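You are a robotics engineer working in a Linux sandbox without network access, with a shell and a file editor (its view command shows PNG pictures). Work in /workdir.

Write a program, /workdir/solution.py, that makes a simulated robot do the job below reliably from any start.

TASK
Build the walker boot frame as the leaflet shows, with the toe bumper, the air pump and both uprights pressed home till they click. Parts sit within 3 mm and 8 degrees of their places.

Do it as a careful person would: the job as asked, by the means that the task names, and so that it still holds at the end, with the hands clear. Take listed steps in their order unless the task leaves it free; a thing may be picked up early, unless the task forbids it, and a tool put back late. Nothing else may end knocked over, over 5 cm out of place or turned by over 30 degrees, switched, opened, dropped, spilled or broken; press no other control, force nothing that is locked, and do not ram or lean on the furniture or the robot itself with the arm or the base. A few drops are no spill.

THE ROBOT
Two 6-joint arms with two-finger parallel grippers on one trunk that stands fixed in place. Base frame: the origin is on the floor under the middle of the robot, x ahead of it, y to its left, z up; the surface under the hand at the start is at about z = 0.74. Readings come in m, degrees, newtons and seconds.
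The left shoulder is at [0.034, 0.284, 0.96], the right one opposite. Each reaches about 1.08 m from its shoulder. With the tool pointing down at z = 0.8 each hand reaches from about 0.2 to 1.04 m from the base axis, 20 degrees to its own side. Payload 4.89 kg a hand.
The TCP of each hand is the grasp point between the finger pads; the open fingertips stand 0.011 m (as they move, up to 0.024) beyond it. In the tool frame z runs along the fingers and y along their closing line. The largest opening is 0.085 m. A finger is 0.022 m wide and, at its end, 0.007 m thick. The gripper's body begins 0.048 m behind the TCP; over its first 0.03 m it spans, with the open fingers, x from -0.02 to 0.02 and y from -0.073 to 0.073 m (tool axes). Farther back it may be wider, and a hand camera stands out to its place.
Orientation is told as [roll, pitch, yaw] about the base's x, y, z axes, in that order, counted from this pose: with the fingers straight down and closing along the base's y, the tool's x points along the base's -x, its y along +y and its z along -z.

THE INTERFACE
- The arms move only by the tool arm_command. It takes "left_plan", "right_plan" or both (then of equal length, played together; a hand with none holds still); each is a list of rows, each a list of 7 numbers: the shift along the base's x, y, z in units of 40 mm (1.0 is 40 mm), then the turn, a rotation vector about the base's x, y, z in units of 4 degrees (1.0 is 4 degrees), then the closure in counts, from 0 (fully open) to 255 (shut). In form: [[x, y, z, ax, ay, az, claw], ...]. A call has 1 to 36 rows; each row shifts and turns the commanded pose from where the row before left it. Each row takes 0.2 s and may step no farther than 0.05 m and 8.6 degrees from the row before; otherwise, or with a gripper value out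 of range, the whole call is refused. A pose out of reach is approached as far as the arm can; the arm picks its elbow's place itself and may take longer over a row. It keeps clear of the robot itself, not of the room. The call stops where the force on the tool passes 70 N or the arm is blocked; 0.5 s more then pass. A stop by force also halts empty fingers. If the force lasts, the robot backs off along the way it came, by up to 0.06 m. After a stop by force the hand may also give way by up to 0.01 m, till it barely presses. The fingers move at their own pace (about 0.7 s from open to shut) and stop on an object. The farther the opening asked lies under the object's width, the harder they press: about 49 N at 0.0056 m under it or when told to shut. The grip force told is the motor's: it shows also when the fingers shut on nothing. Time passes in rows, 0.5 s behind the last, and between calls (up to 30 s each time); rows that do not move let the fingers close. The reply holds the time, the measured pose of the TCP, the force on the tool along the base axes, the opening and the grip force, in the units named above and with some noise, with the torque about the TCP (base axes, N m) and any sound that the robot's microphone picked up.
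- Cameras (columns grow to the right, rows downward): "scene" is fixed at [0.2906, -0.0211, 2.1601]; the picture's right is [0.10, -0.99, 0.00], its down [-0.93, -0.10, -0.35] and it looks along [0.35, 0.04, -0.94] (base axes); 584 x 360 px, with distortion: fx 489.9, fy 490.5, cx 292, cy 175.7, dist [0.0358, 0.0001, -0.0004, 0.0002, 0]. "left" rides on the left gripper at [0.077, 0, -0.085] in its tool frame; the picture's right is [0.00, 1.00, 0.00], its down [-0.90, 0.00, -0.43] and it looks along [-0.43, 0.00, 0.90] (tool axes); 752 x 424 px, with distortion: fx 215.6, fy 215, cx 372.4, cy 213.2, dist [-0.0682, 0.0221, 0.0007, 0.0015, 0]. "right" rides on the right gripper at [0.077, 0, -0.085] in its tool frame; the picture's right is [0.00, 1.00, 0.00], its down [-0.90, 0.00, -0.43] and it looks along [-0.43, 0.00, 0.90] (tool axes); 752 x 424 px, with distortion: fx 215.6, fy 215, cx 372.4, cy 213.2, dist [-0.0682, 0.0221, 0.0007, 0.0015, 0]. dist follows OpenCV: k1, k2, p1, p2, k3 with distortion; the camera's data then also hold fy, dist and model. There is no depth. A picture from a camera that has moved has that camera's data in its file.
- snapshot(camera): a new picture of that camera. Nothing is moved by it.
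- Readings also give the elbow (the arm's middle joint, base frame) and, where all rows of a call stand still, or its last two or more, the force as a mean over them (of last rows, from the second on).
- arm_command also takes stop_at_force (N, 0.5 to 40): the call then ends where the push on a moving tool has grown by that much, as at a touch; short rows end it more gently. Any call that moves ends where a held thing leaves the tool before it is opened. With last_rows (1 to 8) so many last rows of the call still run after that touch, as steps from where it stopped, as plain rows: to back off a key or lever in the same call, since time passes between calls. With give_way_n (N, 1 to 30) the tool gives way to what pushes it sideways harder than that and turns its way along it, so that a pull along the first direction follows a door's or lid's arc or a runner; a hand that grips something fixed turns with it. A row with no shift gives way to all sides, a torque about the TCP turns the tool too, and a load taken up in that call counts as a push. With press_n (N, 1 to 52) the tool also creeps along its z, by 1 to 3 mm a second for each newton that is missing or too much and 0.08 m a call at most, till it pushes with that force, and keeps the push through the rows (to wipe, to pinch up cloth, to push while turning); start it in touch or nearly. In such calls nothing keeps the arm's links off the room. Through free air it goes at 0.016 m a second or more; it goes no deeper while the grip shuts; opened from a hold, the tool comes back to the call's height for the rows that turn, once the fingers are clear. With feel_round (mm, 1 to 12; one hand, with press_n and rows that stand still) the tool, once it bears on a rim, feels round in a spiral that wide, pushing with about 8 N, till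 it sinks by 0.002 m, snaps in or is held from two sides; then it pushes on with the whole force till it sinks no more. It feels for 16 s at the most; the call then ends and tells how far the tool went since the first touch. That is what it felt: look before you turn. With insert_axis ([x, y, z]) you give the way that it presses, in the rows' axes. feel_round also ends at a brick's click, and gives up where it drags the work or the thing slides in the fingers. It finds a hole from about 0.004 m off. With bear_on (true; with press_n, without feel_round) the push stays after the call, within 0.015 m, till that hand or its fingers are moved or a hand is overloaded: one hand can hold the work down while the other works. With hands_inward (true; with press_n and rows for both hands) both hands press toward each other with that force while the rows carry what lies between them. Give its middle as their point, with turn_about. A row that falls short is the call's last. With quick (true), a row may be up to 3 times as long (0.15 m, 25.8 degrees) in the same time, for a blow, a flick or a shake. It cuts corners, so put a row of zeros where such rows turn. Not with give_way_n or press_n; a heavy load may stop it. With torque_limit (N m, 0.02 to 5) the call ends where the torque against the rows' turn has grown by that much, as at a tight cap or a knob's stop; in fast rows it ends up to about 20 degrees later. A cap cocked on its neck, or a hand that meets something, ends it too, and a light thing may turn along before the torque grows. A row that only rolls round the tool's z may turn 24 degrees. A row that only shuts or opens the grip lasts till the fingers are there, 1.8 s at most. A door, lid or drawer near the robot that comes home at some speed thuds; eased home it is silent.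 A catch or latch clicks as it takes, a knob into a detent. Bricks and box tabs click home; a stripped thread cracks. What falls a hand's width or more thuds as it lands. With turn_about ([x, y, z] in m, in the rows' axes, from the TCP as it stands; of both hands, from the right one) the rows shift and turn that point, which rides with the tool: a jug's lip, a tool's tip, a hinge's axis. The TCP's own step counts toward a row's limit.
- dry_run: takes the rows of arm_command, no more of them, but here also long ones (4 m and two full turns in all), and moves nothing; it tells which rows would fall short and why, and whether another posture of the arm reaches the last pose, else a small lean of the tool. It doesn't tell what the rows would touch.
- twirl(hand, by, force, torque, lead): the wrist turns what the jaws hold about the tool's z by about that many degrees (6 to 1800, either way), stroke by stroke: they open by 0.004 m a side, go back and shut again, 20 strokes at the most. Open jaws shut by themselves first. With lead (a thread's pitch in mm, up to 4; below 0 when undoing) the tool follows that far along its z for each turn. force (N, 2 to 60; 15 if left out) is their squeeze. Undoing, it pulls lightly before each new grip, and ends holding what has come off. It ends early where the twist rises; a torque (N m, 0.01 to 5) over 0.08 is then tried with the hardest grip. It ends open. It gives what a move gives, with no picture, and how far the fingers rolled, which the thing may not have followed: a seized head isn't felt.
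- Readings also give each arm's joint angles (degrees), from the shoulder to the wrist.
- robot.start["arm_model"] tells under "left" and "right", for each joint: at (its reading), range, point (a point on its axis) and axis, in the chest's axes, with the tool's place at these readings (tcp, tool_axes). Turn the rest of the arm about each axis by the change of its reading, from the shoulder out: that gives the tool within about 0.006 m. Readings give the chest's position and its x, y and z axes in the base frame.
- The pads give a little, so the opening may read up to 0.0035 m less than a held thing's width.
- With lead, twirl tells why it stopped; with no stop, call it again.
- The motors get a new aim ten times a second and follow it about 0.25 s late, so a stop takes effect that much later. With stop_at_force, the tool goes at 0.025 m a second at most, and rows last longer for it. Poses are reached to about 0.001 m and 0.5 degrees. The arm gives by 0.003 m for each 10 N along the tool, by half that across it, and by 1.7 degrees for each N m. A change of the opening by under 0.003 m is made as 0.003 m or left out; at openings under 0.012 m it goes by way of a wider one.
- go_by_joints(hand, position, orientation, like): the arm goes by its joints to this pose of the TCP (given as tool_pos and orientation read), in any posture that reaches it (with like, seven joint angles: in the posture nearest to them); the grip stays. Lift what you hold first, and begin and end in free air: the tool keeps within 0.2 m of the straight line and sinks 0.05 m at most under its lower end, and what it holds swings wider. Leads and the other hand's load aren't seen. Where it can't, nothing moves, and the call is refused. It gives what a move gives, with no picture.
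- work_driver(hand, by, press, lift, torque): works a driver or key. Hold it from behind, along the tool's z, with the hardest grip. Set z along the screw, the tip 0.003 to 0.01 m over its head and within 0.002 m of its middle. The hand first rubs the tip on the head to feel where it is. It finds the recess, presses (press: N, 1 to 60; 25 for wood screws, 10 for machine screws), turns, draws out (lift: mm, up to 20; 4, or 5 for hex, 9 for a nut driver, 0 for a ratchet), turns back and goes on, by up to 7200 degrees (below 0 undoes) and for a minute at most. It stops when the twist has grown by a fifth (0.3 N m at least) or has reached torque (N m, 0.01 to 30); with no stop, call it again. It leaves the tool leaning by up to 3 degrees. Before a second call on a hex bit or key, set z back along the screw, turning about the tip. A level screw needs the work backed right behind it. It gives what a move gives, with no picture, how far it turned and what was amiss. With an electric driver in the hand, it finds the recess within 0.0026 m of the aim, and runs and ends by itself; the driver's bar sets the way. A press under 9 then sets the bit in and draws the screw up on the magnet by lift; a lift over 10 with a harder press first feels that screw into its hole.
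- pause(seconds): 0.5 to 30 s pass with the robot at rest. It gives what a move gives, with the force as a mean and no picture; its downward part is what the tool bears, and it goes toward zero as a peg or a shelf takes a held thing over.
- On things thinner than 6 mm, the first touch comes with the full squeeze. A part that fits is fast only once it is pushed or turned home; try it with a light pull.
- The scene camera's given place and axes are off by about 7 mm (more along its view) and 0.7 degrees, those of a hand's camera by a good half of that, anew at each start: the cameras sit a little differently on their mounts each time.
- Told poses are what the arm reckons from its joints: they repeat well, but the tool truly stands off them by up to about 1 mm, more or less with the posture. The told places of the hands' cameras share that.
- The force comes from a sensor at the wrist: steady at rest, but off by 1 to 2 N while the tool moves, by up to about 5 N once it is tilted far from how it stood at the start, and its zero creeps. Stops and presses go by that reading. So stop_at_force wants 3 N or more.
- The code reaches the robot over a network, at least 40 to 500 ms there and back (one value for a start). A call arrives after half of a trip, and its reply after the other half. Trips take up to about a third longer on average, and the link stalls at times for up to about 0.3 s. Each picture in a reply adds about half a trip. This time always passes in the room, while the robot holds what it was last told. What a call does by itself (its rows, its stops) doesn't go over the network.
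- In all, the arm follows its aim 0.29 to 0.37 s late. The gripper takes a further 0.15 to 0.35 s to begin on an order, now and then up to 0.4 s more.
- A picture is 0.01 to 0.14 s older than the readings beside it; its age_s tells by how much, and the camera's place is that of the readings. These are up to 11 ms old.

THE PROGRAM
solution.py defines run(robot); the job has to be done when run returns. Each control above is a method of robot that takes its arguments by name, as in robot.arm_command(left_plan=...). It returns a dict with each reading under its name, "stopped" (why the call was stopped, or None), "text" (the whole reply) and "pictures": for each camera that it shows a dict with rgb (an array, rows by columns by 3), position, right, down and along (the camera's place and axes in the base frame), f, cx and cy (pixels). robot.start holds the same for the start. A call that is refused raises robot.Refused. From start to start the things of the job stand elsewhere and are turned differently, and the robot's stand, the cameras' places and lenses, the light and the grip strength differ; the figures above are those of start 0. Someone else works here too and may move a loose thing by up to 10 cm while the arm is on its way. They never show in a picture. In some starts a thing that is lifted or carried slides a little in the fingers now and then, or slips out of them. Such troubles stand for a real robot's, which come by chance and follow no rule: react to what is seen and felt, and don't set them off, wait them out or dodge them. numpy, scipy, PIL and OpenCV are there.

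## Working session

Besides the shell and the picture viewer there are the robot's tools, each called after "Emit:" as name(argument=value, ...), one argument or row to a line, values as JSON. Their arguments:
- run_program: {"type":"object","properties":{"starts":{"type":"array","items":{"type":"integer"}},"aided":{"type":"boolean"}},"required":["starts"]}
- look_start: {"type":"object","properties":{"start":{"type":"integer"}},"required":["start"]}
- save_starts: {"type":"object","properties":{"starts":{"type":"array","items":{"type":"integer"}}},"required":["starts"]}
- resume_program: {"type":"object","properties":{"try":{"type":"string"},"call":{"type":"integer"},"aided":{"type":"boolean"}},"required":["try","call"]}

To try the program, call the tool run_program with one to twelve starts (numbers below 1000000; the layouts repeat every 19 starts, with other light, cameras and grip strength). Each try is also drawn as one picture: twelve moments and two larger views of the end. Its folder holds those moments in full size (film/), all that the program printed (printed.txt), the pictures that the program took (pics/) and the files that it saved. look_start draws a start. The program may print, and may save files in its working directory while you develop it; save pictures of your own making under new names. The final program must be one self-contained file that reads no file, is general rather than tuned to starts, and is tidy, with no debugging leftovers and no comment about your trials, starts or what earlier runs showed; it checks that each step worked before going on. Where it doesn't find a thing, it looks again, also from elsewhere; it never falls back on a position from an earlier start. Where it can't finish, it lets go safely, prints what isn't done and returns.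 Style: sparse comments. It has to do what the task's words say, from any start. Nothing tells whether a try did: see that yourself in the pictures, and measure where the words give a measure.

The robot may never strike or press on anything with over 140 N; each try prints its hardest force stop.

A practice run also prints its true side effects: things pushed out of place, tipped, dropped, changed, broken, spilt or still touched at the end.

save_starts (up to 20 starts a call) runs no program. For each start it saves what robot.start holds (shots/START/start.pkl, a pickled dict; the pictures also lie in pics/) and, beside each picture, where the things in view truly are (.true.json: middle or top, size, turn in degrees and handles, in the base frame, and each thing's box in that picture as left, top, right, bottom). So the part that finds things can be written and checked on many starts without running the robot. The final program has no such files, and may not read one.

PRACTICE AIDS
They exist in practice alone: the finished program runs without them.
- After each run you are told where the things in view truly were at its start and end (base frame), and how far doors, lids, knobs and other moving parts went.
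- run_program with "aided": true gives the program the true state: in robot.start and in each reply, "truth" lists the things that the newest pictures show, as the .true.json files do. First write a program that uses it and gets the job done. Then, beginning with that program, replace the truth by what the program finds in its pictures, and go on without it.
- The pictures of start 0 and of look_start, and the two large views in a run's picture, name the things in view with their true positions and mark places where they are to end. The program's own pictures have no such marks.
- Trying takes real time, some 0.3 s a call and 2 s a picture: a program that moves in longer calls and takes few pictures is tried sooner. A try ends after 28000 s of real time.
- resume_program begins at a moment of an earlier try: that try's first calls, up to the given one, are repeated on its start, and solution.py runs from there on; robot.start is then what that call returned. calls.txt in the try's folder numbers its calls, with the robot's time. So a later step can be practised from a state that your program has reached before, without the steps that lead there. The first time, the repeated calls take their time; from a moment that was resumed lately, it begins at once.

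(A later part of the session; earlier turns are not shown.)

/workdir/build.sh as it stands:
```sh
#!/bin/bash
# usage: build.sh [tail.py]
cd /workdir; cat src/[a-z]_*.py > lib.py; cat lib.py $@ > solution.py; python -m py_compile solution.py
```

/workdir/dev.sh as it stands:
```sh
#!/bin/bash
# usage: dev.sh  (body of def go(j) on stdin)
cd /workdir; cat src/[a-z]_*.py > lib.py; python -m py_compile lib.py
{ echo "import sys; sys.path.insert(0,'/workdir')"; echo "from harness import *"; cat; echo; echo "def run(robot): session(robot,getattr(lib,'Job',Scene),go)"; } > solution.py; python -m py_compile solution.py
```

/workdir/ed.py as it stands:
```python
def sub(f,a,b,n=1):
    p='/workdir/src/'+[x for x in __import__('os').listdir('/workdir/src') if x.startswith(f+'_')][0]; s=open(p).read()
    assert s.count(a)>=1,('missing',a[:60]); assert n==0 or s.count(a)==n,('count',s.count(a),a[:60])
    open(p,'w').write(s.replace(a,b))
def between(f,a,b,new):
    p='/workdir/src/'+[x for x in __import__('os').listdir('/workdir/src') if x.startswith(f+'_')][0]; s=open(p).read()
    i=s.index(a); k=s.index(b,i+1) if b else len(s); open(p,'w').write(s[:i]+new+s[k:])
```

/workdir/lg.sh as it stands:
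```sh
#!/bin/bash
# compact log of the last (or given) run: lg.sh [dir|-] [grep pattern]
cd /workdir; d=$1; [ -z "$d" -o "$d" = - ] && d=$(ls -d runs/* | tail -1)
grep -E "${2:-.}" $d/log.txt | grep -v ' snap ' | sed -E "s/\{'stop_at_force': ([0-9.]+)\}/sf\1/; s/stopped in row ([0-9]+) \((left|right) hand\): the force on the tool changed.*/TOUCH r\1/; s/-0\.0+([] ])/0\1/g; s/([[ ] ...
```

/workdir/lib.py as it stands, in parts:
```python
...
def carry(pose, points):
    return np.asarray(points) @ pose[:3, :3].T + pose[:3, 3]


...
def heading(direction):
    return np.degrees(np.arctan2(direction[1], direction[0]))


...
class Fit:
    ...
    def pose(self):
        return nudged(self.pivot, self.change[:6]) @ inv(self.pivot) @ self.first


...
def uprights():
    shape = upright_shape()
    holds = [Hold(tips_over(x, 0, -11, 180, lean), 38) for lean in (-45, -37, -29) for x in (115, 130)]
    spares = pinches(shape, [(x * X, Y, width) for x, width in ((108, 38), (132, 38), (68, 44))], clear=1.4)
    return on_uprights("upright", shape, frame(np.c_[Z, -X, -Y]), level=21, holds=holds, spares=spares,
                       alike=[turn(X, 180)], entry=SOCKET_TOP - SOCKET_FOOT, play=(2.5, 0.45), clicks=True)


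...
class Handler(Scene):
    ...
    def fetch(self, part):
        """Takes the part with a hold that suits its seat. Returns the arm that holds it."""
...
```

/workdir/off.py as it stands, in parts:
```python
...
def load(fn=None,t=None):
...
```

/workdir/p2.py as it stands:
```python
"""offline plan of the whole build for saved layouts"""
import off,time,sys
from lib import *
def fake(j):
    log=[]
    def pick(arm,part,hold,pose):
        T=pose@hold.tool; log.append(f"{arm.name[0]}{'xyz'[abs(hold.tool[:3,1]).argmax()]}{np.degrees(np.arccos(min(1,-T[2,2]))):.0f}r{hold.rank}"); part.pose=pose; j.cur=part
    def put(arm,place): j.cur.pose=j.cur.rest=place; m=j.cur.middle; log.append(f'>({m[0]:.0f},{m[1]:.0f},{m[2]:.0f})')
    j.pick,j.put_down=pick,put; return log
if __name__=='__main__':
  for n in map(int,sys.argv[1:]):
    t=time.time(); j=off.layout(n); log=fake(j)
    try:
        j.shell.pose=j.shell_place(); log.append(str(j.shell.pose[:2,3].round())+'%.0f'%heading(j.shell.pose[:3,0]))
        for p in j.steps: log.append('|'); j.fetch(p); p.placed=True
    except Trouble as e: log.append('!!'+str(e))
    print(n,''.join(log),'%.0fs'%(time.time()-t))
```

```bash
cd /workdir && cat src/d_arm.py src/b_shapes.py
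```

```text
# ---------------------------------------------------------------- the arms

FULL_OPEN = 85.1
JOINTS = [0, 1, 3, 4, 5, 6]


def counts(opening):
    return int(np.clip(round(255 * (1 - opening / FULL_OPEN)), 0, 255))


def fingertip(opening):
    """How far the fingertips stand beyond the TCP."""
    return np.sqrt(57.5 ** 2 - (opening / 2 - 5.7) ** 2) - 33.0


def finger_boxes(opening):
    tip, inside = fingertip(opening), opening / 2
    boxes = [box((-20, 20), (-30, 30), (-92, -48)), box((-38, 38), (-38, 38), (-165, -92))]
    for s in (-1, 1):
        boxes += [box((-11, 11), (s * inside, s * (inside + 7)), (tip - 7, tip)),
                  box((-13.5, 13.5), (s * inside, s * (inside + 13.5)), (tip - 41, tip - 7)),
                  box((-20, 20), (s * inside, s * (inside + 31)), (tip - 57, tip - 41)),
                  box((-20, 20), (0, s * max(inside + 31, 62)), (-95, tip - 57))]
    return np.array(boxes)


CAMERA_BOXES = np.array([MOUNT @ box((-30, 30), (-8, 42), (-35, 2)), box((-55, -35), (-25, 25), (-127, -80))])


@functools.lru_cache(maxsize=256)
def gripper_boxes(opening):
    return np.concatenate([finger_boxes(opening), CAMERA_BOXES])


class Arm:
    """One arm with its gripper and camera. Poses are kept in the frame that its camera reports."""

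    def __init__(self, rig, name):
        self.rig, self.name = rig, name
        start = rig.reply
        model = start["arm_model"][name]
        chest = frame(np.transpose(start["chest axes"]), np.multiply(start["chest position"], 1000))
        self.rest = np.array(model["at"])[JOINTS]
        self.limits = np.array(model["range"])[JOINTS] + [4, -4]
        self.limits[2, 0] = 14
        self.pivots = carry(chest, np.array(model["point"])[JOINTS] * 1000)
        self.axes = unit(np.array(model["axis"])[JOINTS] @ chest[:3, :3].T)
        axes = Rotation.from_matrix(np.transpose(model["tool_axes"])).as_matrix()
        self.rest_tool = chest @ frame(axes, np.multiply(model["tcp"], 1000))
        self.lens = Lens()
        self.bias, self.scatter, self.zero = np.zeros(6), np.zeros(6), np.zeros(3)
        self.claw = 0
        self.held = None
        self.see(start["pictures"][name])

    def reading(self, key):
        return np.array(self.rig.reply[f"{self.name}_{key}"])

    @property
    def told(self):
        axes = Rotation.from_euler("xyz", self.reading("orientation"), degrees=True).as_matrix()
        return frame(axes * [-1, 1, -1], self.reading("tool_pos") * 1000)

    @property
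    def tool(self):
        return stepped(self.told, self.bias)

    @property
    def joints(self):
        return self.reading("joint angles")[JOINTS]

    @property
    def opening(self):
        return float(self.reading("grip_width")) * 1000

    def see(self, picture):
        view = View(picture, self.lens, finger_boxes(self.opening))
        self.bias = stride(self.told, view.tool)
        return view

    def look(self):
        return self.see(self.rig.robot.snapshot(camera=self.name)["pictures"][self.name])

    def forward(self, joints):
        """The tool's pose, and each joint's pivot and axis."""
        spins = Rotation.from_rotvec(self.axes * (joints - self.rest)[:, None], degrees=True).as_matrix()
        pose, pivots, axes = np.eye(4), [], []
        for spin, pivot, axis in zip(spins, self.pivots, self.axes):
            pivots.append(carry(pose, pivot))
            axes.append(pose[:3, :3] @ axis)
            pose = pose @ frame(spin, pivot - spin @ pivot)
        return pose @ self.rest_tool, np.array(pivots), np.array(axes)

    def solve(self, goal):
        """The joint angles for a pose of the tool, or None where it is out of reach."""
        joints = self.rest.copy()
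        across = self.rest_tool[:3, :3].T @ goal[:3, 0]
        joints[5] += heading(across) * np.sign(self.axes[5] @ self.rest_tool[:3, 2])
        for _ in range(25):
            tool, pivots, axes = self.forward(joints)
            miss = stride(tool, goal) * [1, 1, 1, 5, 5, 5]
            if norm(miss) < 0.2:
                joints[5] = (joints[5] + 180) % 360 - 180
                return joints if abs(joints[5]) < self.limits[5, 1] else None
            slopes = np.r_[np.radians(np.cross(axes, tool[:3, 3] - pivots)).T, 5 * axes.T]
            change = np.linalg.solve(slopes.T @ slopes + 0.01 * np.eye(6), slopes.T @ miss)
            joints += change / max(1, abs(change).max() / 25)
            joints[:5] = np.clip(joints[:5], *self.limits[:5].T)
        return None

    def body(self, joints, opening=None, loaded=True):
        """Boxes round the forearm, the wrist, the gripper and what it holds."""
        tool, pivots, _ = self.forward(joints)
        links = [bar(pivots[2], pivots[3], 48, 45), bar(pivots[3], pivots[4], 42, 55),
                 bar(pivots[4], pivots[5], 42, 55), bar(pivots[5], carry(tool, -160 * Z), 40, 10)]
        boxes = [links, tool @ gripper_boxes(self.opening if opening is None else opening)]
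        if self.held and loaded:
            boxes.append(tool @ self.held.grip @ self.held.shape.boxes)
        return np.concatenate(boxes)

    def send(self, strides, **options):
        """Plays rows given in mm and degrees. Returns why they were stopped, or None."""
        rows = [[*(row / [40, 40, 40, 4, 4, 4]).tolist(), self.claw] for row in np.array(strides, float)]
        self.scatter = np.zeros(6)
        for first in range(0, len(rows), 36):
            plan = {f"{self.name}_plan": rows[first:first + 36]}
            try:
                self.rig.reply = self.rig.robot.arm_command(**plan, **options)
            except self.rig.robot.Refused as refusal:
                raise Trouble(f"a move was refused: {refusal}") from refusal
            sounds = str(self.rig.reply.get("heard"))
            self.rig.clicks += -1 if "pop" in sounds else "snap" in sounds
            if self.rig.reply["stopped"]:
                return self.rig.reply["stopped"]
        return None

    def step(self, by, pace=40.0, **options):
        by = np.r_[by, np.zeros(6 - len(by))]
        count = int(np.ceil(max(norm(by[:3]) / pace, norm(by[3:]) / 8, 1)))
        return self.send([by / count] * count, **options)

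    def move(self, goal, pace=40.0, **options):
        """A straight move. Most of a small miss is chance, so the next move makes up for only a part of it."""
        stopped = self.step(stride(self.tool, goal) + self.scatter, pace, **options)
        if not stopped and apart(self.tool, goal)[0] < 1.5:
            self.scatter = 0.55 * stride(goal, self.tool)
        return stopped

    def tare(self):
        self.zero = self.reading("force")

    @property
    def force(self):
        return self.reading("force") - self.zero

    def lean_on(self, push):
        """One step of the springy arm toward pressing straight down with this force."""
        axes = self.tool[:3, :3]
        by = axes @ np.diag([0.22, 0.22, 0.45]) @ axes.T @ (self.force - push * Z)
        self.step(by * min(1, 6 / norm(by)))

    def bear(self, push):
        for _ in range(14):
            if norm(self.force - push * Z) < 3.5 + 0.1 * push:
                break
            self.lean_on(push)

    def jaws(self, opening):
        self.claw = counts(opening)
        self.send(np.zeros((3, 6)))

    def raised(self, pose, height):
        """Joint angles above a pose, drawn in toward the shoulder as far as the reach needs it."""
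        inward = unit((self.pivots[0] - pose[:3, 3]) * [1, 1, 0])
        for back in range(0, int(height) + 1, 15):
            joints = self.solve(shift(*(back * inward + height * Z)) @ pose)
            if joints is not None:
                return joints
        return None

    def course(self, stations):
        """Joint angles in small steps from station to station."""
        course = [stations[0]]
        for a, b in zip(stations, stations[1:]):
            poses = [self.forward(joints)[0] for joints in np.linspace(a, b, 7)]
            longest = max(max(np.divide(apart(p, q), (40, 7.5))) for p, q in zip(poses, poses[1:]))
            course += list(np.linspace(a, b, int(np.ceil(6.01 * longest)) + 1)[1:])
        return course

    def route(self, goal, obstacles):
        """The lowest course to the goal that keeps clear of the obstacles, or None."""
        start, end = self.joints, self.solve(goal)
        if end is None:
            return None
        ends = [(self.forward(joints)[0][:3, 3], gap(self.body(joints), obstacles)) for joints in (start, end)]

        def clear(joints, margin):
            place = self.forward(joints)[0][:3, 3]
            wanted = min(margin, *(room - 1 + 0.2 * max(0, norm(place - near) - 60) for near, room in ends))
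            return gap(self.body(joints), obstacles, 20) >= wanted

        low, high = sorted((self.tool[2, 3], goal[2, 3]))
        for margin, level in itertools.product((18, 9, 4), [low, *(high + np.array([0, 30, 60, 110, 170, 240]))]):
            up, down = ([self.raised(pose, height) for height in np.arange(level - pose[2, 3], 5, -60)]
                        for pose in (self.tool, goal))
            if all(joints is not None for joints in up + down):
                course = self.course([start, *up[::-1], *down, end])
                halves = [(a + b) / 2 for a, b in zip(course, course[1:])]
                if all(clear(joints, margin) for joints in course[1:-1] + halves):
                    return course
        return None

    def travel(self, goal, obstacles):
        course = self.route(goal, obstacles)
        if course is None:
            raise Trouble(f"the {self.name} arm finds no free way")
        poses = [self.forward(joints)[0] for joints in course]
        first, last = stride(poses[0], self.tool), stride(poses[-1], goal)
        poses = [stepped(pose, miss) for pose, miss in zip(poses, np.linspace(first, last, len(poses)))]
        stopped = self.send([stride(a, b) for a, b in zip(poses, poses[1:])])
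        if not stopped and apart(self.tool, goal)[0] > 3:
            stopped = self.move(goal)
        if stopped:
            raise Trouble(f"the {self.name} arm was stopped: {stopped}")


# ---------------------------------------------------------------- the parts

def mirrored(half):
    """A closed outline from its half on the +y side, given from +x to -x."""
    half = np.array(half, float)
    return np.vstack([half, (half[half[:, 1] > 1e-6] * [1, -1, 1][:half.shape[1]])[::-1]])


def arc(x, radius, start=0, end=360, count=20):
    angles = np.radians(np.linspace(start, end, count, endpoint=end - start < 360))
    return np.c_[x + radius * np.cos(angles), radius * np.sin(angles)]


def oblong(a, b, cut=0.0, at=(0, 0)):
    half = [(a, b - cut), (a - cut, b), (cut - a, b), (-a, b - cut)] if cut else [(a, b), (-a, b)]
    return mirrored(half) + at


def ring(outline, z):
    return np.c_[outline, np.broadcast_to(z, len(outline))]


def prism(outline, bottom, top):
    return np.array([ring(outline, bottom), ring(outline, top)])


def samples(a, b, first, second, widths, spacing):
    """Points along an edge: place, direction, both faces' normals, both faces' widths."""
    count = max(1, round(norm(b - a) / spacing))
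    places = a + (np.arange(count)[:, None] + 0.5) / count * (b - a)
    return np.c_[places, np.tile(np.r_[unit(b - a), first, second, widths], (count, 1))]


def edges(rings, spacing=3.0, foot=True, sides=True):
    """The edges of a solid that is given as stacked outlines."""
    ahead = np.roll(rings, -1, 1)
    rise = np.diff(rings + ahead, axis=0) / 2
    flat = np.ones((1, rings.shape[1], 1))
    normals = np.concatenate([flat * -Z, unit(np.cross((ahead - rings)[:-1], rise)), flat * Z])
    widths = np.concatenate([flat[..., 0] * 50, norm(rise, axis=2), flat[..., 0] * 50])
    lengths = norm(ahead - rings, axis=2)
    found = []
    for j, i in np.ndindex(rings.shape[:2]):
        if j or foot:
            found.append(samples(rings[j, i], ahead[j, i], *normals[j:j + 2, i], widths[j:j + 2, i], spacing))
        if j and sides:
            found.append(samples(rings[j - 1, i], rings[j, i], *normals[j, [i - 1, i]],
                                 lengths[j, [i - 1, i]], spacing))
    return np.vstack(found)


def marks(outline, z, spacing=3.0, closed=True):
    """Edges that show whenever their face does, such as a hole's rim. At z = 0 that face is the underside."""
    points, face = ring(outline, z), Z if z else -Z
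    pairs = list(zip(points, np.roll(points, -1, 0)))
    return np.vstack([samples(a, b, face, face, (0, 0), spacing) for a, b in pairs[:None if closed else -1]])


class Shape:
    """A kind of part: its solids, the colour of the first, the edges it shows and the boxes it fills."""

    def __init__(self, colour, solids, extra=(), lines=None, boxes=None, repeat=360):
        self.colour, self.solids, self.repeat = colour, solids, repeat
        self.edges = np.vstack([*(map(edges, solids) if lines is None else lines), *extra])
        bounds = [box(*zip(solid.min((0, 1)), solid.max((0, 1)))) for solid in solids]
        self.boxes = np.array(bounds if boxes is None else boxes)
        self.points = np.vstack([solid.reshape(-1, 3) for solid in solids])
        self.middle = (self.points.min(0) + self.points.max(0)) / 2
        self.size = np.ptp(self.points, axis=0)
        outline = edges(solids[0])[:, :3]
        self.core = 0.75 * outline + 0.25 * (outline.min(0) + outline.max(0)) / 2

    def turned(self, axis, degrees):
        return shift(*self.middle) @ turn(axis, degrees) @ shift(*-self.middle)


FLOOR, INSIDE, SOCKET_TOP, SOCKET_FOOT = 30.0, 32.0, 95.0, 45.5
SOCKET_X, SOCKET_Y = -47.0, 61.0
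PEG_X, PEG_TOP = -94.85, 68.0
NIPPLE_X, NIPPLE_TOP, BOSS_TOP = -146.85, 72.0, 60.0
TONGUE_X, TONGUE_TOP = 143.1, 42.0


def shell_shape():
    side = [(116, 57.3, 46), (100, 57.9, 47.5), (75, 57.2, 49.8), (45, 55.7, 53), (15, 54.3, 55.9),
            (-15, 52.9, 60.2), (-45, 51.7, 64.2), (-75, 50.1, 68.6)]
    radii = np.array([50.4, 50.9, 51.4, 51.7, 51.9, 52.0])[:, None]
    outer = np.vstack([side, ring(arc(0, 1, 105, 180, 6) * radii - [75, 0], 70.3)])
    inner = outer - np.vstack([np.tile(5.1 * Y, (8, 1)), ring(arc(0, 5.1, 105, 180, 6), 0)])
    rim = np.vstack([mirrored(outer), mirrored(inner)[::-1]])
    wall = prism(rim[:, :2], FLOOR, rim[:, 2])
    toe = [(163.3, 0), (161.5, 20), (156, 34.5), (147, 45.5), (135, 52.5), (122, 56)]
    sole = prism(mirrored(np.vstack([toe, outer[:, :2]])), 8, FLOOR)
    sockets = [prism(oblong(29, 9.4, 2.5, (SOCKET_X, y)), 0, SOCKET_TOP) for y in (-SOCKET_Y, SOCKET_Y)]
    boss = prism(arc(-143.9, 19.8), 20, BOSS_TOP)
    pins = [prism(arc(x, 3), 34, 62) for x in (PEG_X, PEG_X + 30)] + [prism(arc(NIPPLE_X, 3.9), 61, 68)]
    lines = [edges(wall, 4, False, False), marks(arc(-143.9, 19.8, 50, 310, 20), BOSS_TOP, closed=False),
             marks(np.vstack([np.array(toe[:0:-1]) * [1, -1], toe]), FLOOR, 4, False)]
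    lines += [pin[abs(pin[:, 5]) > 0.9] for pin in map(edges, pins)]
    boxes = [box((-124, 150), (-50, 50), (0, FLOOR - 1)), box((-163, -127), (-18, 18), (20, BOSS_TOP - 1)),
             box((-127, -123), (-20, 20), (FLOOR, 69))]
    for s in (-1, 1):
        lines += [marks(oblong(22.6, 3.65, 0, (SOCKET_X, s * SOCKET_Y)), SOCKET_TOP),
                  marks(oblong(29, 9.4, 2.5, (SOCKET_X, s * SOCKET_Y)), SOCKET_TOP)]
        boxes += [box((-75.5, -18.5), (s * 52, s * 70), (0, SOCKET_TOP - 0.5)),
                  box((-18, 50), (s * 49, s * 54), (FLOOR, 52)), box((50, 116), (s * 52, s * 57), (FLOOR, 46)),
                  box((-108, -76), (s * 42, s * 47), (FLOOR, 68)), box((-121, -108), (s * 20, s * 38), (FLOOR, 68))]
    return Shape("grey", [sole, wall, boss, *sockets], lines=lines, boxes=boxes)


def peg_holes(top):
    return [marks(arc(x, 3.5, count=12), z) for x in (0, 30) for z in (0, top)]


def insole_shape():
    half = [(221.5, 0), (220.2, 17), (211.9, 34), (194, 43.4), (170, 46), (146, 41.9), (104, 29.3), (80, 28.6),
            (50, 33.7), *arc(16.1, 35.7, 90, 180, 8)]
    spans = [((-17, 60), 33), ((60, 125), 29), ((125, 219), 43)]
    return Shape("navy", [prism(mirrored(half), 0, 8)], peg_holes(8),
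                 boxes=[box(x, (-y, y), (0, 8)) for x, y in spans])


def wedge_shape(colour, end):
    half = [(end, 29, 1.5), (end - 26, 29, 9), *ring(arc(11.3, 29, 90, 180, 8), 9)]
    top = mirrored(half)
    return Shape(colour, [prism(top[:, :2], 0, top[:, 2])], peg_holes(9))


def upright_shape():
    half = [(215, 12.6), (211, 15.8), (150, 15.8), (150, 18.8), (85, 18.8), (85, 21.8), (4, 21.8), (0, 18.6)]
    spans = [((0, 85), 22), ((85, 150), 19), ((150, 215), 16)]
    return Shape("grey", [prism(mirrored(half), -2.8, 2.8)], boxes=[box(x, (-y, y), (-3, 3)) for x, y in spans])


def guide_shape(colour, length, slot):
    body = prism(oblong(length / 2 - 0.4, 7.8, 1.9), 0, 28)
    return Shape(colour, [body], [marks(oblong(slot / 2, 3.6), z) for z in (0, 28)], repeat=180)


def tip_shape():
    profile = [(0, 0), (0, 22), (0.3, 23), (1, 23.7), (2, 24)]
    rings = [ring(oblong(21.85 - inset, 7.8 - inset, 2.6), z) for inset, z in profile]
    return Shape("white", [np.array(rings)], [marks(oblong(16.5, 3.5), 0)], repeat=180)


def bumper_shape():
    outline = mirrored([(16, 0), (14.3, 19.5), (8.5, 33.5), (-0.8, 44), (-15.5, 46.6)])
    rings = [ring(outline, 0), ring(outline, 22), ring(outline * [0.96, 0.985], 34), ring(outline * [0.88, 0.96], 36)]
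    return Shape("black", [np.array(rings)], [marks(oblong(3, 14.5, 0, (-3.5, 0)), 0)],
                 boxes=[box((-15.5, 15), (-25, 25), (0, 36)), box((-15.5, 5), (-46, 46), (0, 36))])


def pump_shape():
    slopes = np.radians(np.linspace(-19, 80, 9))
    bulb = np.array([ring(arc(0, 18.9 * np.cos(slope), count=24), 16.3 + 17 * np.sin(slope)) for slope in slopes])
    base = prism(arc(0, 16.2, count=24), 0, 10.8)
    foot = edges(base)
    boxes = [box((-11, 11), (-11, 11), (0, 26)), box((-5, 5), (-5, 5), (0, 32))]
    boxes += [turn(Z, angle) @ box((-17, 17), (-7, 7), (11, 21)) for angle in (0, 45, 90, 135)]
    return Shape("teal", [bulb, base], [marks(arc(0, 4.3, count=12), 0)], [edges(bulb), foot[foot[:, 2] < 10]], boxes, 1)


def board_shape():
    ribs = [box((x - 6, x + 6), (-53, 53), (8, 17.5)) for x in (-200, -100, 75, 186)]
    return Shape("brown navy grey", [prism(oblong(265, 56), 0, 8)], boxes=[box((-265, 265), (-56, 56), (0, 8)), *ribs],
                 repeat=180)


def leaflet_shape():
    """Known by the foot of its leaning face."""
    foot = np.array([ring(oblong(210, 15), 0), ring(oblong(210, 1, 0, (0, 15)), 50)])
    card = shift(0, -15) @ turn(X, -30) @ box((-210, 210), (0, 60), (0, 306))
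    lines = edges(foot, 6)
    return Shape("white", [foot], lines=[lines[(lines[:, 1] < -14.9) | (abs(lines[:, 5]) > 0.5)]], boxes=[card])
```

```bash
cd /workdir && cat p3.py off.py sm.sh; ./build.sh; ls runs | tail -12
```

```text
"""p3.py part-regex trials: offline planning from fallen poses"""
import off,time,sys,re,collections
from p2 import fake
from lib import *
rng=np.random.default_rng(1); N=int(sys.argv[2]); V='v' in sys.argv[3:]; INSIDE_='in' in sys.argv[3:]
RESTS={'pump':{'up':np.eye(4),'side':turn(X,108)},'bumper':{'up':np.eye(4),'back':turn(Y,-90),'top':turn(X,180)},'far upright':{'flat':np.eye(4)},
 'green wedge':{'up':np.eye(4)},'red wedge':{'up':np.eye(4)}}
for k in('far wide guide','near narrow guide','far tip'): RESTS[k]={'up':np.eye(4),'side':turn(X,90),'end':turn(Y,90)}
RESTS['far tip']['down']=turn(X,180)
for name,R in RESTS.items():
    if not re.search(sys.argv[1],name): continue
    for rn,rot in R.items():
        ok=0; bad=[]; t=time.time()
        for i in range(N):
            j=off.layout(int(rng.integers(19))); j.shell.pose=shift(895,80,740)@turn(Z,-78); log=fake(j)
            p=[q for q in j.steps if q.name==name][0]
            for q in j.steps[:j.steps.index(p)]: q.placed=True
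            lo,hi={'pump':((760,170),(1030,380)),'bumper':((790,-250),(990,-20)),'green wedge':((700,200),(980,500)),'red wedge':((660,200),(900,500))}.get(name,((660,-260),(1000,260)))
            while 1:
                at=rng.uniform(lo,hi); z=740
                if INSIDE_: at=carry(j.shell.pose,(rng.uniform(-110,110),rng.uniform(-25,25),0))[:2]
                P=turn(Z,rng.uniform(0,360))@rot@shift(*-p.shape.middle); P=shift(*at,z-carry(P,p.shape.points)[:,2].min())@P
                for dz in ((40,49,58,67) if INSIDE_ else (0,8)):
                    Q=shift(z=dz+.2)@P
                    if gap(Q@p.shape.boxes,j.boxes(p))>0: break
                else: continue
                break
            p.pose=p.rest=Q
            try: j.fetch(p); ok+=1; V and print('  ',at.round(),''.join(log))
            except Trouble as e: bad.append('(%.0f,%.0f,%.0f)'%(*at,heading(Q[:3,0]))+str(len(log)//2))
        print(name,rn,f'{ok}/{N}',' '.join(bad[:9]),'%.0fs each'%((time.time()-t)/N),flush=True)
"""Offline Job from a checkpoint."""
import pickle,glob,os,numpy as np,lib
from lib import *
np.set_printoptions(precision=1,suppress=True,linewidth=200)
def load(fn=None,t=None):
    fs=sorted(glob.glob('/workdir/ckpt/*.pkl'),key=os.path.getmtime)
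    if t is not None: fs=[f for f in fs if abs(float(f[14:].split('_')[0])-t)<1]
    S=pickle.load(open(fn or fs[-1],'rb'))
    class R: start=S['start']
    j=Job(R); j.reply=S.get('reply',j.reply)
    for p,d in zip(j.parts,S['parts']): vars(p).update(d)
    for a,d in zip(j.arms,S['arms']):
        a.lens.errors,a.lens.tints,a.bias,a.claw=d['errors'],d['tints'],d['bias'],d['claw']; a.held=j.parts[d['held']] if d['held'] is not None else None
    vars(j).update(S['rest'])
    for p in j.parts:
        if p.home is None and p.pose is not None: p.home=p.settled()
    return j
import json
def layout(n):
    """Job with true poses of saved start n."""
    class R: start=pickle.load(open(f'/workdir/shots/{n}/start.pkl','rb'))
    j=Job(R); j.surveyed=True; T={}
    for f in glob.glob(f'/workdir/shots/{n}/pics/*.true.json'):
        d=json.load(open(f)); d=d if isinstance(d,list) else d.get('things') or list(d.values())[0]
        for t in d: T[t['name'],tuple(np.round(t['centre'],3))]=t
    for t in T.values():
        k=[k for k in('shell','insole','green','yellow','red','tip','upright','wide','narrow','bumper','pump','board','leaflet') if k in t['name']]
        if not k: continue
        k=k[0]; c=np.array(t['centre'])*1000
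        p=[p for p in j.parts if k in p.name and p.pose is None]
        if not p: continue
        p=p[0]; s=p.shape
        if k=='upright': p.pose=shift(*c)@turn(Z,t['yaw']+90)@shift(-107.5)
        elif k=='leaflet': p.pose=shift(c[0],c[1],740)@turn(Z,t['yaw'])@shift(0,-84)
        else: p.pose=shift(c[0],c[1],758 if k=='insole' else 740)@turn(Z,t['yaw'])@shift(-s.middle[0]*(k in('insole','green','yellow','red')))
        p.home=p.pose
    if j.board.pose[:3,0]@(j.insole.middle-j.board.middle)<0: j.board.pose=j.board.pose@turn(Z,180)
    return j
#!/bin/bash
# summary of runs
for d in "$@"; do echo == $d; W=${W:-130} /workdir/lg.sh $d '!!|checkpoint|>> (secure|pat_down|relay|lay_aside)|<< (seated False|work_out)|slid by|Error' | grep -v "was stopped: the held" | sed 's/== checkpoint /OK /' | uniq | head -${N:-60}; done
029_start1012
029_start1013
029_start1020
030_start1013
031_start1013
032_start1009
032_start1030
032_start1039
033_start1027
033_start1039
034_start1009
035_start1009
```

```bash
cd /workdir && python - <<'E'
from ed import *
sub('e',"for x, width in ((108, 38), (132, 38), (68, 44))], clear=1.4)","for x, width in ((108, 38), (132, 38), (68, 44), (172, 32))],\n                     clear=1.4)")
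E
./build.sh; cat p2.py | head -30; python - <<'E'
import off,time
from p2 import fake
from lib import *
j=off.load('runs/035_start1009/crash.pkl'); log=fake(j)
for p in j.uprights: print(p.name,p.placed,p.middle,heading(p.pose[:3,0]))
for p in j.uprights: 
    for x in (10,80,110,145,172,205): print(carry(p.pose,x*X).round(1),end=' ')
    print()
t=time.time()
try: j.fetch(j.uprights[0]); print(log)
except Trouble as e: print(e,log)
print(time.time()-t)
E
```

```text
"""offline plan of the whole build for saved layouts"""
import off,time,sys
from lib import *
def fake(j):
    log=[]
    def pick(arm,part,hold,pose):
        T=pose@hold.tool; log.append(f"{arm.name[0]}{'xyz'[abs(hold.tool[:3,1]).argmax()]}{np.degrees(np.arccos(min(1,-T[2,2]))):.0f}r{hold.rank}"); part.pose=pose; j.cur=part
    def put(arm,place): j.cur.pose=j.cur.rest=place; m=j.cur.middle; log.append(f'>({m[0]:.0f},{m[1]:.0f},{m[2]:.0f})')
    j.pick,j.put_down=pick,put; return log
if __name__=='__main__':
  for n in map(int,sys.argv[1:]):
    t=time.time(); j=off.layout(n); log=fake(j)
    try:
        j.shell.pose=j.shell_place(); log.append(str(j.shell.pose[:2,3].round())+'%.0f'%heading(j.shell.pose[:3,0]))
        for p in j.steps: log.append('|'); j.fetch(p); p.placed=True
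    except Trouble as e: log.append('!!'+str(e))
    print(n,''.join(log),'%.0fs'%(time.time()-t))
far upright False [717.6 182.4 760.6] 83.91152959765924
near upright False [761.  173.4 761. ] 89.07235658198546
[707.2  85.5 760.7] [714.7 155.1 760.6] [717.8 184.9 760.6] [721.5 219.7 760.6] [724.4 246.6 760.5] [727.9 279.4 760.5] 
[759.4  75.9 761. ] [760.5 145.9 761. ] [761.  175.9 761. ] [761.6 210.9 761. ] [762.  237.9 761. ] [762.6 270.9 761. ] 
there is no way to take the far upright []
2.497915029525757
```

```bash
cd /workdir && python - <<'E'
from ed import *
sub('e',"for x, width in ((108, 38), (132, 38), (68, 44), (172, 32))],\n                     clear=1.4)","for x, width in ((108, 38), (132, 38), (68, 44))], clear=1.4)")
E
./dev.sh < full.txt; df -h /workdir | tail -1; du -sh runs ckpt
```

```text
/dev/vda        252G  3.4G   78G   5% /
1.6G	runs
351M	ckpt
```

Emit:
run_program(
  starts=[1014,1015,1016,1017,1018,1019,1021,1022],
  aided=true,
)

```text
start 1014: the program ran to its end; ended at 915 s after 561 calls; force stops 0; side effects: none; picture: runs/036_start1014/film.png
truly, at the start (base frame, m): boot shell middle [0.912, 0.067, 0.787], turned -102.0 degrees; foam insole middle [0.711, -0.114, 0.762], turned -93.0 degrees; green heel wedge middle [0.819, 0.444, 0.744], turned -92.0 degrees; yellow heel wedge middle [0.97, 0.42, 0.744], turned -92.0 degrees; red heel wedge middle [0.704, 0.465, 0.744], turned -56.0 degrees; wide strap guide middle [0.692, -0.328, 0.754], turned -90.0 degrees; narrow strap guide middle [0.824, -0.291, 0.754], turned -99.0 degrees; upright tip middle [0.954, -0.256, 0.752], turned -93.0 degrees; wide strap guide middle [0.739, -0.307, 0.754], turned -70.0 degrees; narrow strap guide middle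 [0.876, -0.337, 0.754], turned -107.0 degrees; upright tip middle [1.0, -0.371, 0.752], turned -117.0 degrees; toe bumper middle [0.934, -0.176, 0.758], turned -80.0 degrees; air pump middle [0.963, 0.313, 0.757], turned -63.0 degrees; boot upright middle [0.688, 0.168, 0.761], turned -3.0 degrees; boot upright middle [0.764, 0.164, 0.761], turned -3.0 degrees; boot parts board middle [0.718, 0.019, 0.749], turned -93.0 degrees
truly, at the end (base frame, m): boot shell middle [0.895, 0.081, 0.787], turned -78.0 degrees; foam insole middle [0.897, 0.075, 0.776], turned -78.0 degrees; green heel wedge middle [0.886, 0.124, 0.784], turned -79.0 degrees; yellow heel wedge middle [0.883, 0.137, 0.793], turned -78.0 degrees; red heel wedge middle [0.88, 0.149, 0.802], turned -79.0 degrees; wide strap guide middle [0.825, 0.113, 0.884], turned -78.0 degrees; narrow strap guide middle [1.101, 0.164, 0.748], turned 122.0 degrees; upright tip middle [0.954, -0.256, 0.752], turned -93.0 degrees; wide strap guide middle [0.945, 0.138, 0.884], turned -78.0 degrees; narrow strap guide middle [0.876, -0.337, 0.754], turned -107.0 degrees; upright tip middle [1.0, -0.371, 0.752], turned -117.0 degrees; toe bumper middle [0.925, -0.064, 0.79], turned -78.0 degrees; air pump middle [0.865, 0.224, 0.817], turned -142.0 degrees; boot upright middle [0.945, 0.139, 0.893], turned -78.0 degrees; boot upright middle [0.826, 0.114, 0.893], turned -78.0 degrees
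STOPPED the far narrow guide could not be put in its place
missing ['far narrow guide', 'near narrow guide', 'far tip', 'near tip']

start 1015: the program ran to its end; ended at 1191 s after 621 calls; force stops 0; side effects: none; picture: runs/036_start1015/film.png
truly, at the start (base frame, m): boot shell middle [0.903, 0.081, 0.787], turned -88.0 degrees; foam insole middle [0.712, -0.09, 0.762], turned -89.0 degrees; green heel wedge middle [0.812, 0.454, 0.744], turned -97.0 degrees; yellow heel wedge middle [0.963, 0.438, 0.744], turned -70.0 degrees; red heel wedge middle [0.687, 0.477, 0.744], turned -88.0 degrees; wide strap guide middle [0.8, -0.393, 0.754], turned -97.0 degrees; narrow strap guide middle [0.777, -0.279, 0.754], turned -114.0 degrees; upright tip middle [0.907, -0.27, 0.752], turned -83.0 degrees; wide strap guide middle [0.667, -0.287, 0.754], turned -85.0 degrees; narrow strap guide middle [0.842, -0.293, 0.754], turned -115.0 degrees; upright tip middle [0.969, -0.322, 0.752], turned -99.0 degrees; toe bumper middle [0.892, -0.178, 0.758], turned -121.0 degrees; air pump middle [0.843, 0.314, 0.757], turned -96.0 degrees; boot upright middle [0.671, 0.19, 0.761], turned 1.0 degrees; boot upright middle [0.747, 0.191, 0.761], turned 1.0 degrees; boot parts board middle [0.71, 0.043, 0.749], turned -89.0 degrees
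truly, at the end (base frame, m): boot shell middle [0.895, 0.081, 0.787], turned -78.0 degrees; foam insole middle [0.896, 0.074, 0.776], turned -78.0 degrees; green heel wedge middle [0.886, 0.123, 0.784], turned -78.0 degrees; yellow heel wedge middle [0.883, 0.136, 0.793], turned -78.0 degrees; red heel wedge middle [0.881, 0.149, 0.802], turned -78.0 degrees; wide strap guide middle [0.945, 0.139, 0.884], turned 102.0 degrees; narrow strap guide middle [0.826, 0.113, 0.949], turned 102.0 degrees; upright tip middle [0.826, 0.113, 0.996], turned 103.0 degrees; wide strap guide middle [0.826, 0.114, 0.884], turned -78.0 degrees; narrow strap guide middle [0.946, 0.139, 0.949], turned 102.0 degrees; upright tip middle [0.946, 0.139, 0.996], turned 102.0 degrees; toe bumper middle [0.926, -0.064, 0.79], turned -78.0 degrees; air pump middle [0.864, 0.224, 0.817], turned -175.0 degrees; boot upright middle [0.945, 0.139, 0.892], turned -78.0 degrees; boot upright middle [0.826, 0.113, 0.893], turned -78.0 degrees
missing []

start 1016: the program ran to its end; ended at 1049 s after 569 calls; force stops 0; side effects: none; picture: runs/036_start1016/film.png
truly, at the start (base frame, m): boot shell middle [0.916, 0.076, 0.787], turned -76.0 degrees; foam insole middle [0.717, -0.102, 0.762], turned -89.0 degrees; green heel wedge middle [0.794, 0.416, 0.744], turned -83.0 degrees; yellow heel wedge middle [0.916, 0.412, 0.744], turned -94.0 degrees; red heel wedge middle [0.679, 0.428, 0.744], turned -97.0 degrees; wide strap guide middle [0.658, -0.303, 0.754], turned -98.0 degrees; narrow strap guide middle [0.814, -0.333, 0.754], turned -72.0 degrees; upright tip middle [1.013, -0.297, 0.752], turned -106.0 degrees; wide strap guide middle [0.839, -0.202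, 0.754], turned -88.0 degrees; narrow strap guide middle [0.892, -0.27, 0.754], turned -107.0 degrees; upright tip middle [0.937, -0.382, 0.752], turned -96.0 degrees; toe bumper middle [0.95, -0.18, 0.758], turned -63.0 degrees; air pump middle [0.865, 0.298, 0.757], turned -64.0 degrees; boot upright middle [0.672, 0.177, 0.761], turned 1.0 degrees; boot upright middle [0.748, 0.179, 0.761], turned 1.0 degrees; boot parts board middle [0.714, 0.031, 0.749], turned -89.0 degrees
truly, at the end (base frame, m): boot shell middle [0.894, 0.082, 0.787], turned -78.0 degrees; foam insole middle [0.895, 0.075, 0.776], turned -78.0 degrees; green heel wedge middle [0.885, 0.125, 0.784], turned -78.0 degrees; yellow heel wedge middle [0.882, 0.139, 0.793], turned -77.0 degrees; red heel wedge middle [0.879, 0.151, 0.802], turned -77.0 degrees; wide strap guide middle [0.825, 0.115, 0.884], turned -78.0 degrees; narrow strap guide middle [0.825, 0.115, 0.949], turned -78.0 degrees; upright tip middle [0.825, 0.114, 0.996], turned 102.0 degrees; wide strap guide middle [0.944, 0.14, 0.884], turned 102.0 degrees; narrow strap guide middle [0.944, 0.141, 0.949], turned 102.0 degrees; upright tip middle [0.944, 0.14, 0.996], turned 101.0 degrees; toe bumper middle [0.925, -0.062, 0.79], turned -78.0 degrees; air pump middle [0.864, 0.225, 0.817], turned 156.0 degrees; boot upright middle [0.825, 0.115, 0.893], turned -78.0 degrees; boot upright middle [0.944, 0.14, 0.893], turned -78.0 degrees
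missing []

start 1017: the program ran to its end; ended at 806 s after 495 calls; force stops 0; side effects: none; picture: runs/036_start1017/film.png
truly, at the start (base frame, m): boot shell middle [0.901, 0.079, 0.787], turned -84.0 degrees; foam insole middle [0.714, -0.106, 0.762], turned -88.0 degrees; green heel wedge middle [0.81, 0.47, 0.744], turned -98.0 degrees; yellow heel wedge middle [0.969, 0.404, 0.744], turned -54.0 degrees; red heel wedge middle [0.677, 0.395, 0.744], turned -102.0 degrees; wide strap guide middle [0.673, -0.297, 0.754], turned -103.0 degrees; narrow strap guide middle [0.785, -0.346, 0.754], turned -77.0 degrees; upright tip middle [0.956, -0.258, 0.752], turned -87.0 degrees; wide strap guide middle [0.732, -0.328, 0.754], turned -71.0 degrees; narrow strap guide middle [0.891, -0.337, 0.754], turned -92.0 degrees; upright tip middle [0.94, -0.357, 0.752], turned -50.0 degrees; toe bumper middle [0.867, -0.208, 0.758], turned -121.0 degrees; air pump middle [0.942, 0.296, 0.757], turned -87.0 degrees; boot upright middle [0.667, 0.173, 0.761], turned 2.0 degrees; boot upright middle [0.743, 0.175, 0.761], turned 2.0 degrees; boot parts board middle [0.71, 0.027, 0.749], turned -88.0 degrees
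truly, at the end (base frame, m): boot shell middle [0.896, 0.081, 0.787], turned -78.0 degrees; foam insole middle [0.897, 0.075, 0.776], turned -78.0 degrees; green heel wedge middle [0.887, 0.123, 0.784], turned -78.0 degrees; yellow heel wedge middle [0.884, 0.137, 0.793], turned -78.0 degrees; red heel wedge middle [0.881, 0.15, 0.802], turned -78.0 degrees; wide strap guide middle [0.826, 0.113, 0.884], turned -78.0 degrees; narrow strap guide middle [0.827, 0.114, 0.949], turned -78.0 degrees; upright tip middle [0.946, 0.139, 0.996], turned 102.0 degrees; wide strap guide middle [0.945, 0.139, 0.884], turned -78.0 degrees; narrow strap guide middle [0.946, 0.139, 0.949], turned 102.0 degrees; upright tip middle [0.827, 0.113, 0.996], turned -77.0 degrees; toe bumper middle [0.927, -0.063, 0.79], turned -78.0 degrees; air pump middle [0.865, 0.224, 0.817], turned -163.0 degrees; boot upright middle [0.827, 0.114, 0.893], turned -78.0 degrees; boot upright middle [0.946, 0.139, 0.892], turned -78.0 degrees
missing []

start 1018: the program ran to its end; ended at 1212 s after 754 calls; force stops 0; side effects: none; picture: runs/036_start1018/film.png
truly, at the start (base frame, m): boot shell middle [0.895, 0.081, 0.787], turned -91.0 degrees; foam insole middle [0.736, -0.07, 0.762], turned -87.0 degrees; green heel wedge middle [0.805, 0.454, 0.744], turned -70.0 degrees; yellow heel wedge middle [0.942, 0.407, 0.744], turned -86.0 degrees; red heel wedge middle [0.675, 0.401, 0.744], turned -80.0 degrees; wide strap guide middle [0.7, -0.28, 0.754], turned -105.0 degrees; narrow strap guide middle [0.823, -0.299, 0.754], turned -115.0 degrees; upright tip middle [0.954, -0.266, 0.752], turned -88.0 degrees; wide strap guide middle [0.847, -0.203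, 0.754], turned -88.0 degrees; narrow strap guide middle [0.894, -0.281, 0.754], turned -82.0 degrees; upright tip middle [0.958, -0.39, 0.752], turned -96.0 degrees; toe bumper middle [0.928, -0.192, 0.758], turned -69.0 degrees; air pump middle [0.988, 0.288, 0.757], turned -80.0 degrees; boot upright middle [0.685, 0.209, 0.761], turned 3.0 degrees; boot upright middle [0.761, 0.212, 0.761], turned 3.0 degrees; boot parts board middle [0.73, 0.063, 0.749], turned -87.0 degrees
truly, at the end (base frame, m): boot shell middle [0.896, 0.081, 0.787], turned -78.0 degrees; foam insole middle [0.897, 0.075, 0.776], turned -79.0 degrees; green heel wedge middle [0.887, 0.124, 0.784], turned -79.0 degrees; yellow heel wedge middle [0.884, 0.138, 0.793], turned -78.0 degrees; red heel wedge middle [0.882, 0.15, 0.802], turned -78.0 degrees; wide strap guide middle [0.826, 0.114, 0.884], turned -78.0 degrees; narrow strap guide middle [0.946, 0.139, 0.949], turned 102.0 degrees; upright tip middle [0.954, -0.266, 0.752], turned -88.0 degrees; wide strap guide middle [0.946, 0.139, 0.884], turned 102.0 degrees; narrow strap guide middle [0.73, 0.074, 0.762], turned -90.0 degrees; upright tip middle [0.958, -0.39, 0.752], turned -96.0 degrees; toe bumper middle [0.926, -0.063, 0.79], turned -78.0 degrees; air pump middle [0.866, 0.225, 0.817], turned -160.0 degrees; boot upright middle [0.946, 0.139, 0.893], turned -78.0 degrees; boot upright middle [0.826, 0.114, 0.893], turned -78.0 degrees
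STOPPED the near narrow guide could not be put in its place
missing ['near narrow guide', 'far tip', 'near tip']

start 1019: the program ran to its end; ended at 1225 s after 635 calls; force stops 0; side effects: none; picture: runs/036_start1019/film.png
truly, at the start (base frame, m): boot shell middle [0.937, 0.058, 0.787], turned -95.0 degrees; foam insole middle [0.719, -0.097, 0.762], turned -90.0 degrees; green heel wedge middle [0.788, 0.461, 0.744], turned -98.0 degrees; yellow heel wedge middle [0.896, 0.475, 0.744], turned -87.0 degrees; red heel wedge middle [0.682, 0.438, 0.744], turned -71.0 degrees; wide strap guide middle [0.706, -0.288, 0.754], turned -105.0 degrees; narrow strap guide middle [0.813, -0.238, 0.754], turned -97.0 degrees; upright tip middle [0.998, -0.167, 0.752], turned -115.0 degrees; wide strap guide middle [0.767, -0.292, 0.754], turned -86.0 degrees; narrow strap guide middle [0.863, -0.285, 0.754], turned -98.0 degrees; upright tip middle [0.962, -0.34, 0.752], turned -83.0 degrees; toe bumper middle [0.845, -0.147, 0.758], turned -87.0 degrees; air pump middle [0.905, 0.326, 0.757], turned -96.0 degrees; boot upright middle [0.683, 0.184, 0.761], turned 0.0 degrees; boot upright middle [0.759, 0.184, 0.761], turned 0.0 degrees; boot parts board middle [0.72, 0.036, 0.749], turned -90.0 degrees
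truly, at the end (base frame, m): boot shell middle [0.896, 0.081, 0.787], turned -78.0 degrees; foam insole middle [0.897, 0.074, 0.776], turned -78.0 degrees; green heel wedge middle [0.886, 0.123, 0.784], turned -78.0 degrees; yellow heel wedge middle [0.884, 0.137, 0.793], turned -78.0 degrees; red heel wedge middle [0.881, 0.149, 0.802], turned -79.0 degrees; wide strap guide middle [0.825, 0.113, 0.884], turned -78.0 degrees; narrow strap guide middle [0.945, 0.139, 0.949], turned 102.0 degrees; upright tip middle [0.998, -0.167, 0.752], turned -115.0 degrees; wide strap guide middle [0.945, 0.139, 0.884], turned -77.0 degrees; narrow strap guide middle [0.813, 0.003, 0.748], turned -60.0 degrees; upright tip middle [0.962, -0.34, 0.752], turned -83.0 degrees; toe bumper middle [0.927, -0.063, 0.79], turned -79.0 degrees; air pump middle [0.865, 0.224, 0.817], turned -176.0 degrees; boot upright middle [0.946, 0.139, 0.893], turned -78.0 degrees; boot upright middle [0.826, 0.114, 0.892], turned -78.0 degrees; boot parts board middle [0.72, 0.036, 0.749], turned -90.0 degrees
STOPPED the near narrow guide could not be put in its place
missing ['near narrow guide', 'far tip', 'near tip']

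start 1021: the program ran to its end; ended at 746 s after 457 calls; force stops 0; side effects: none; picture: runs/036_start1021/film.png
truly, at the start (base frame, m): boot shell middle [0.932, 0.047, 0.787], turned -82.0 degrees; foam insole middle [0.72, -0.071, 0.762], turned -86.0 degrees; green heel wedge middle [0.787, 0.434, 0.744], turned -80.0 degrees; yellow heel wedge middle [0.928, 0.328, 0.744], turned -78.0 degrees; red heel wedge middle [0.692, 0.463, 0.744], turned -87.0 degrees; wide strap guide middle [0.695, -0.348, 0.754], turned -99.0 degrees; narrow strap guide middle [0.791, -0.275, 0.754], turned -85.0 degrees; upright tip middle [0.851, -0.311, 0.752], turned -89.0 degrees; wide strap guide middle [0.748, -0.268, 0.754], turned -90.0 degrees; narrow strap guide middle [0.983, -0.345, 0.754], turned -100.0 degrees; upright tip middle [0.952, -0.266, 0.752], turned -125.0 degrees; toe bumper middle [0.904, -0.174, 0.758], turned -82.0 degrees; air pump middle [0.839, 0.29, 0.757], turned -103.0 degrees; boot upright middle [0.664, 0.206, 0.761], turned 4.0 degrees; boot upright middle [0.74, 0.211, 0.761], turned 4.0 degrees; boot parts board middle [0.711, 0.061, 0.749], turned -86.0 degrees
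truly, at the end (base frame, m): boot shell middle [0.893, 0.081, 0.787], turned -79.0 degrees; foam insole middle [0.894, 0.074, 0.776], turned -78.0 degrees; green heel wedge middle [0.884, 0.123, 0.784], turned -78.0 degrees; yellow heel wedge middle [0.881, 0.137, 0.793], turned -78.0 degrees; red heel wedge middle [0.878, 0.15, 0.802], turned -79.0 degrees; wide strap guide middle [0.824, 0.114, 0.884], turned -79.0 degrees; narrow strap guide middle [0.823, 0.114, 0.949], turned -78.0 degrees; upright tip middle [0.943, 0.138, 0.996], turned 101.0 degrees; wide strap guide middle [0.943, 0.138, 0.884], turned -79.0 degrees; narrow strap guide middle [0.943, 0.138, 0.949], turned 102.0 degrees; upright tip middle [0.824, 0.114, 0.996], turned 102.0 degrees; toe bumper middle [0.922, -0.064, 0.79], turned -79.0 degrees; air pump middle [0.863, 0.224, 0.817], turned 90.0 degrees; boot upright middle [0.824, 0.114, 0.893], turned -79.0 degrees; boot upright middle [0.943, 0.139, 0.892], turned -78.0 degrees
missing []

start 1022: the program ran to its end; ended at 1092 s after 677 calls; force stops 0; side effects: none; picture: runs/036_start1022/film.png
truly, at the start (base frame, m): boot shell middle [0.927, 0.085, 0.787], turned -84.0 degrees; foam insole middle [0.735, -0.102, 0.762], turned -84.0 degrees; green heel wedge middle [0.787, 0.417, 0.744], turned -80.0 degrees; yellow heel wedge middle [0.909, 0.411, 0.744], turned -101.0 degrees; red heel wedge middle [0.694, 0.456, 0.744], turned -98.0 degrees; wide strap guide middle [0.691, -0.329, 0.754], turned -106.0 degrees; narrow strap guide middle [0.809, -0.305, 0.754], turned -103.0 degrees; upright tip middle [0.996, -0.21, 0.752], turned -103.0 degrees; wide strap guide middle [0.748, -0.356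, 0.754], turned -78.0 degrees; narrow strap guide middle [0.864, -0.331, 0.754], turned -82.0 degrees; upright tip middle [0.929, -0.297, 0.752], turned -127.0 degrees; toe bumper middle [0.917, -0.184, 0.758], turned -93.0 degrees; air pump middle [0.966, 0.297, 0.757], turned -86.0 degrees; boot upright middle [0.669, 0.173, 0.761], turned 6.0 degrees; boot upright middle [0.744, 0.181, 0.761], turned 6.0 degrees; boot parts board middle [0.721, 0.03, 0.749], turned -84.0 degrees
truly, at the end (base frame, m): boot shell middle [0.896, 0.082, 0.787], turned -78.0 degrees; foam insole middle [0.897, 0.076, 0.776], turned -78.0 degrees; green heel wedge middle [0.887, 0.125, 0.784], turned -78.0 degrees; yellow heel wedge middle [0.884, 0.138, 0.793], turned -79.0 degrees; red heel wedge middle [0.882, 0.151, 0.802], turned -78.0 degrees; wide strap guide middle [0.946, 0.14, 0.884], turned -78.0 degrees; narrow strap guide middle [0.946, 0.141, 0.949], turned 102.0 degrees; upright tip middle [0.709, 0.028, 0.756], turned -87.0 degrees; wide strap guide middle [0.827, 0.116, 0.884], turned -78.0 degrees; narrow strap guide middle [0.827, 0.115, 0.949], turned 102.0 degrees; upright tip middle [0.946, 0.14, 0.996], turned 102.0 degrees; toe bumper middle [0.927, -0.062, 0.79], turned -78.0 degrees; air pump middle [0.866, 0.226, 0.817], turned -164.0 degrees; boot upright middle [0.827, 0.115, 0.893], turned -78.0 degrees; boot upright middle [0.946, 0.141, 0.892], turned -78.0 degrees; boot parts board middle [0.721, 0.03, 0.749], turned -84.0 degrees
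STOPPED the near tip could not be put in its place
missing ['near tip']
```

```bash
cd /workdir && for s in 1014 1018 1019 1022; do N=45 W=120 ./sm.sh 036_start$s | grep -v "^OK \(stock\|shell\|insole\|green\|yellow\|red\)"; done
```

```text
== 036_start1014
== 036_start1018
== 036_start1019
== 036_start1022grep: 036_start1014/log.txt: No such file or directory
grep: 036_start1018/log.txt: No such file or directory
grep: 036_start1019/log.txt: No such file or directory
grep: 036_start1022/log.txt: No such file or directory
```

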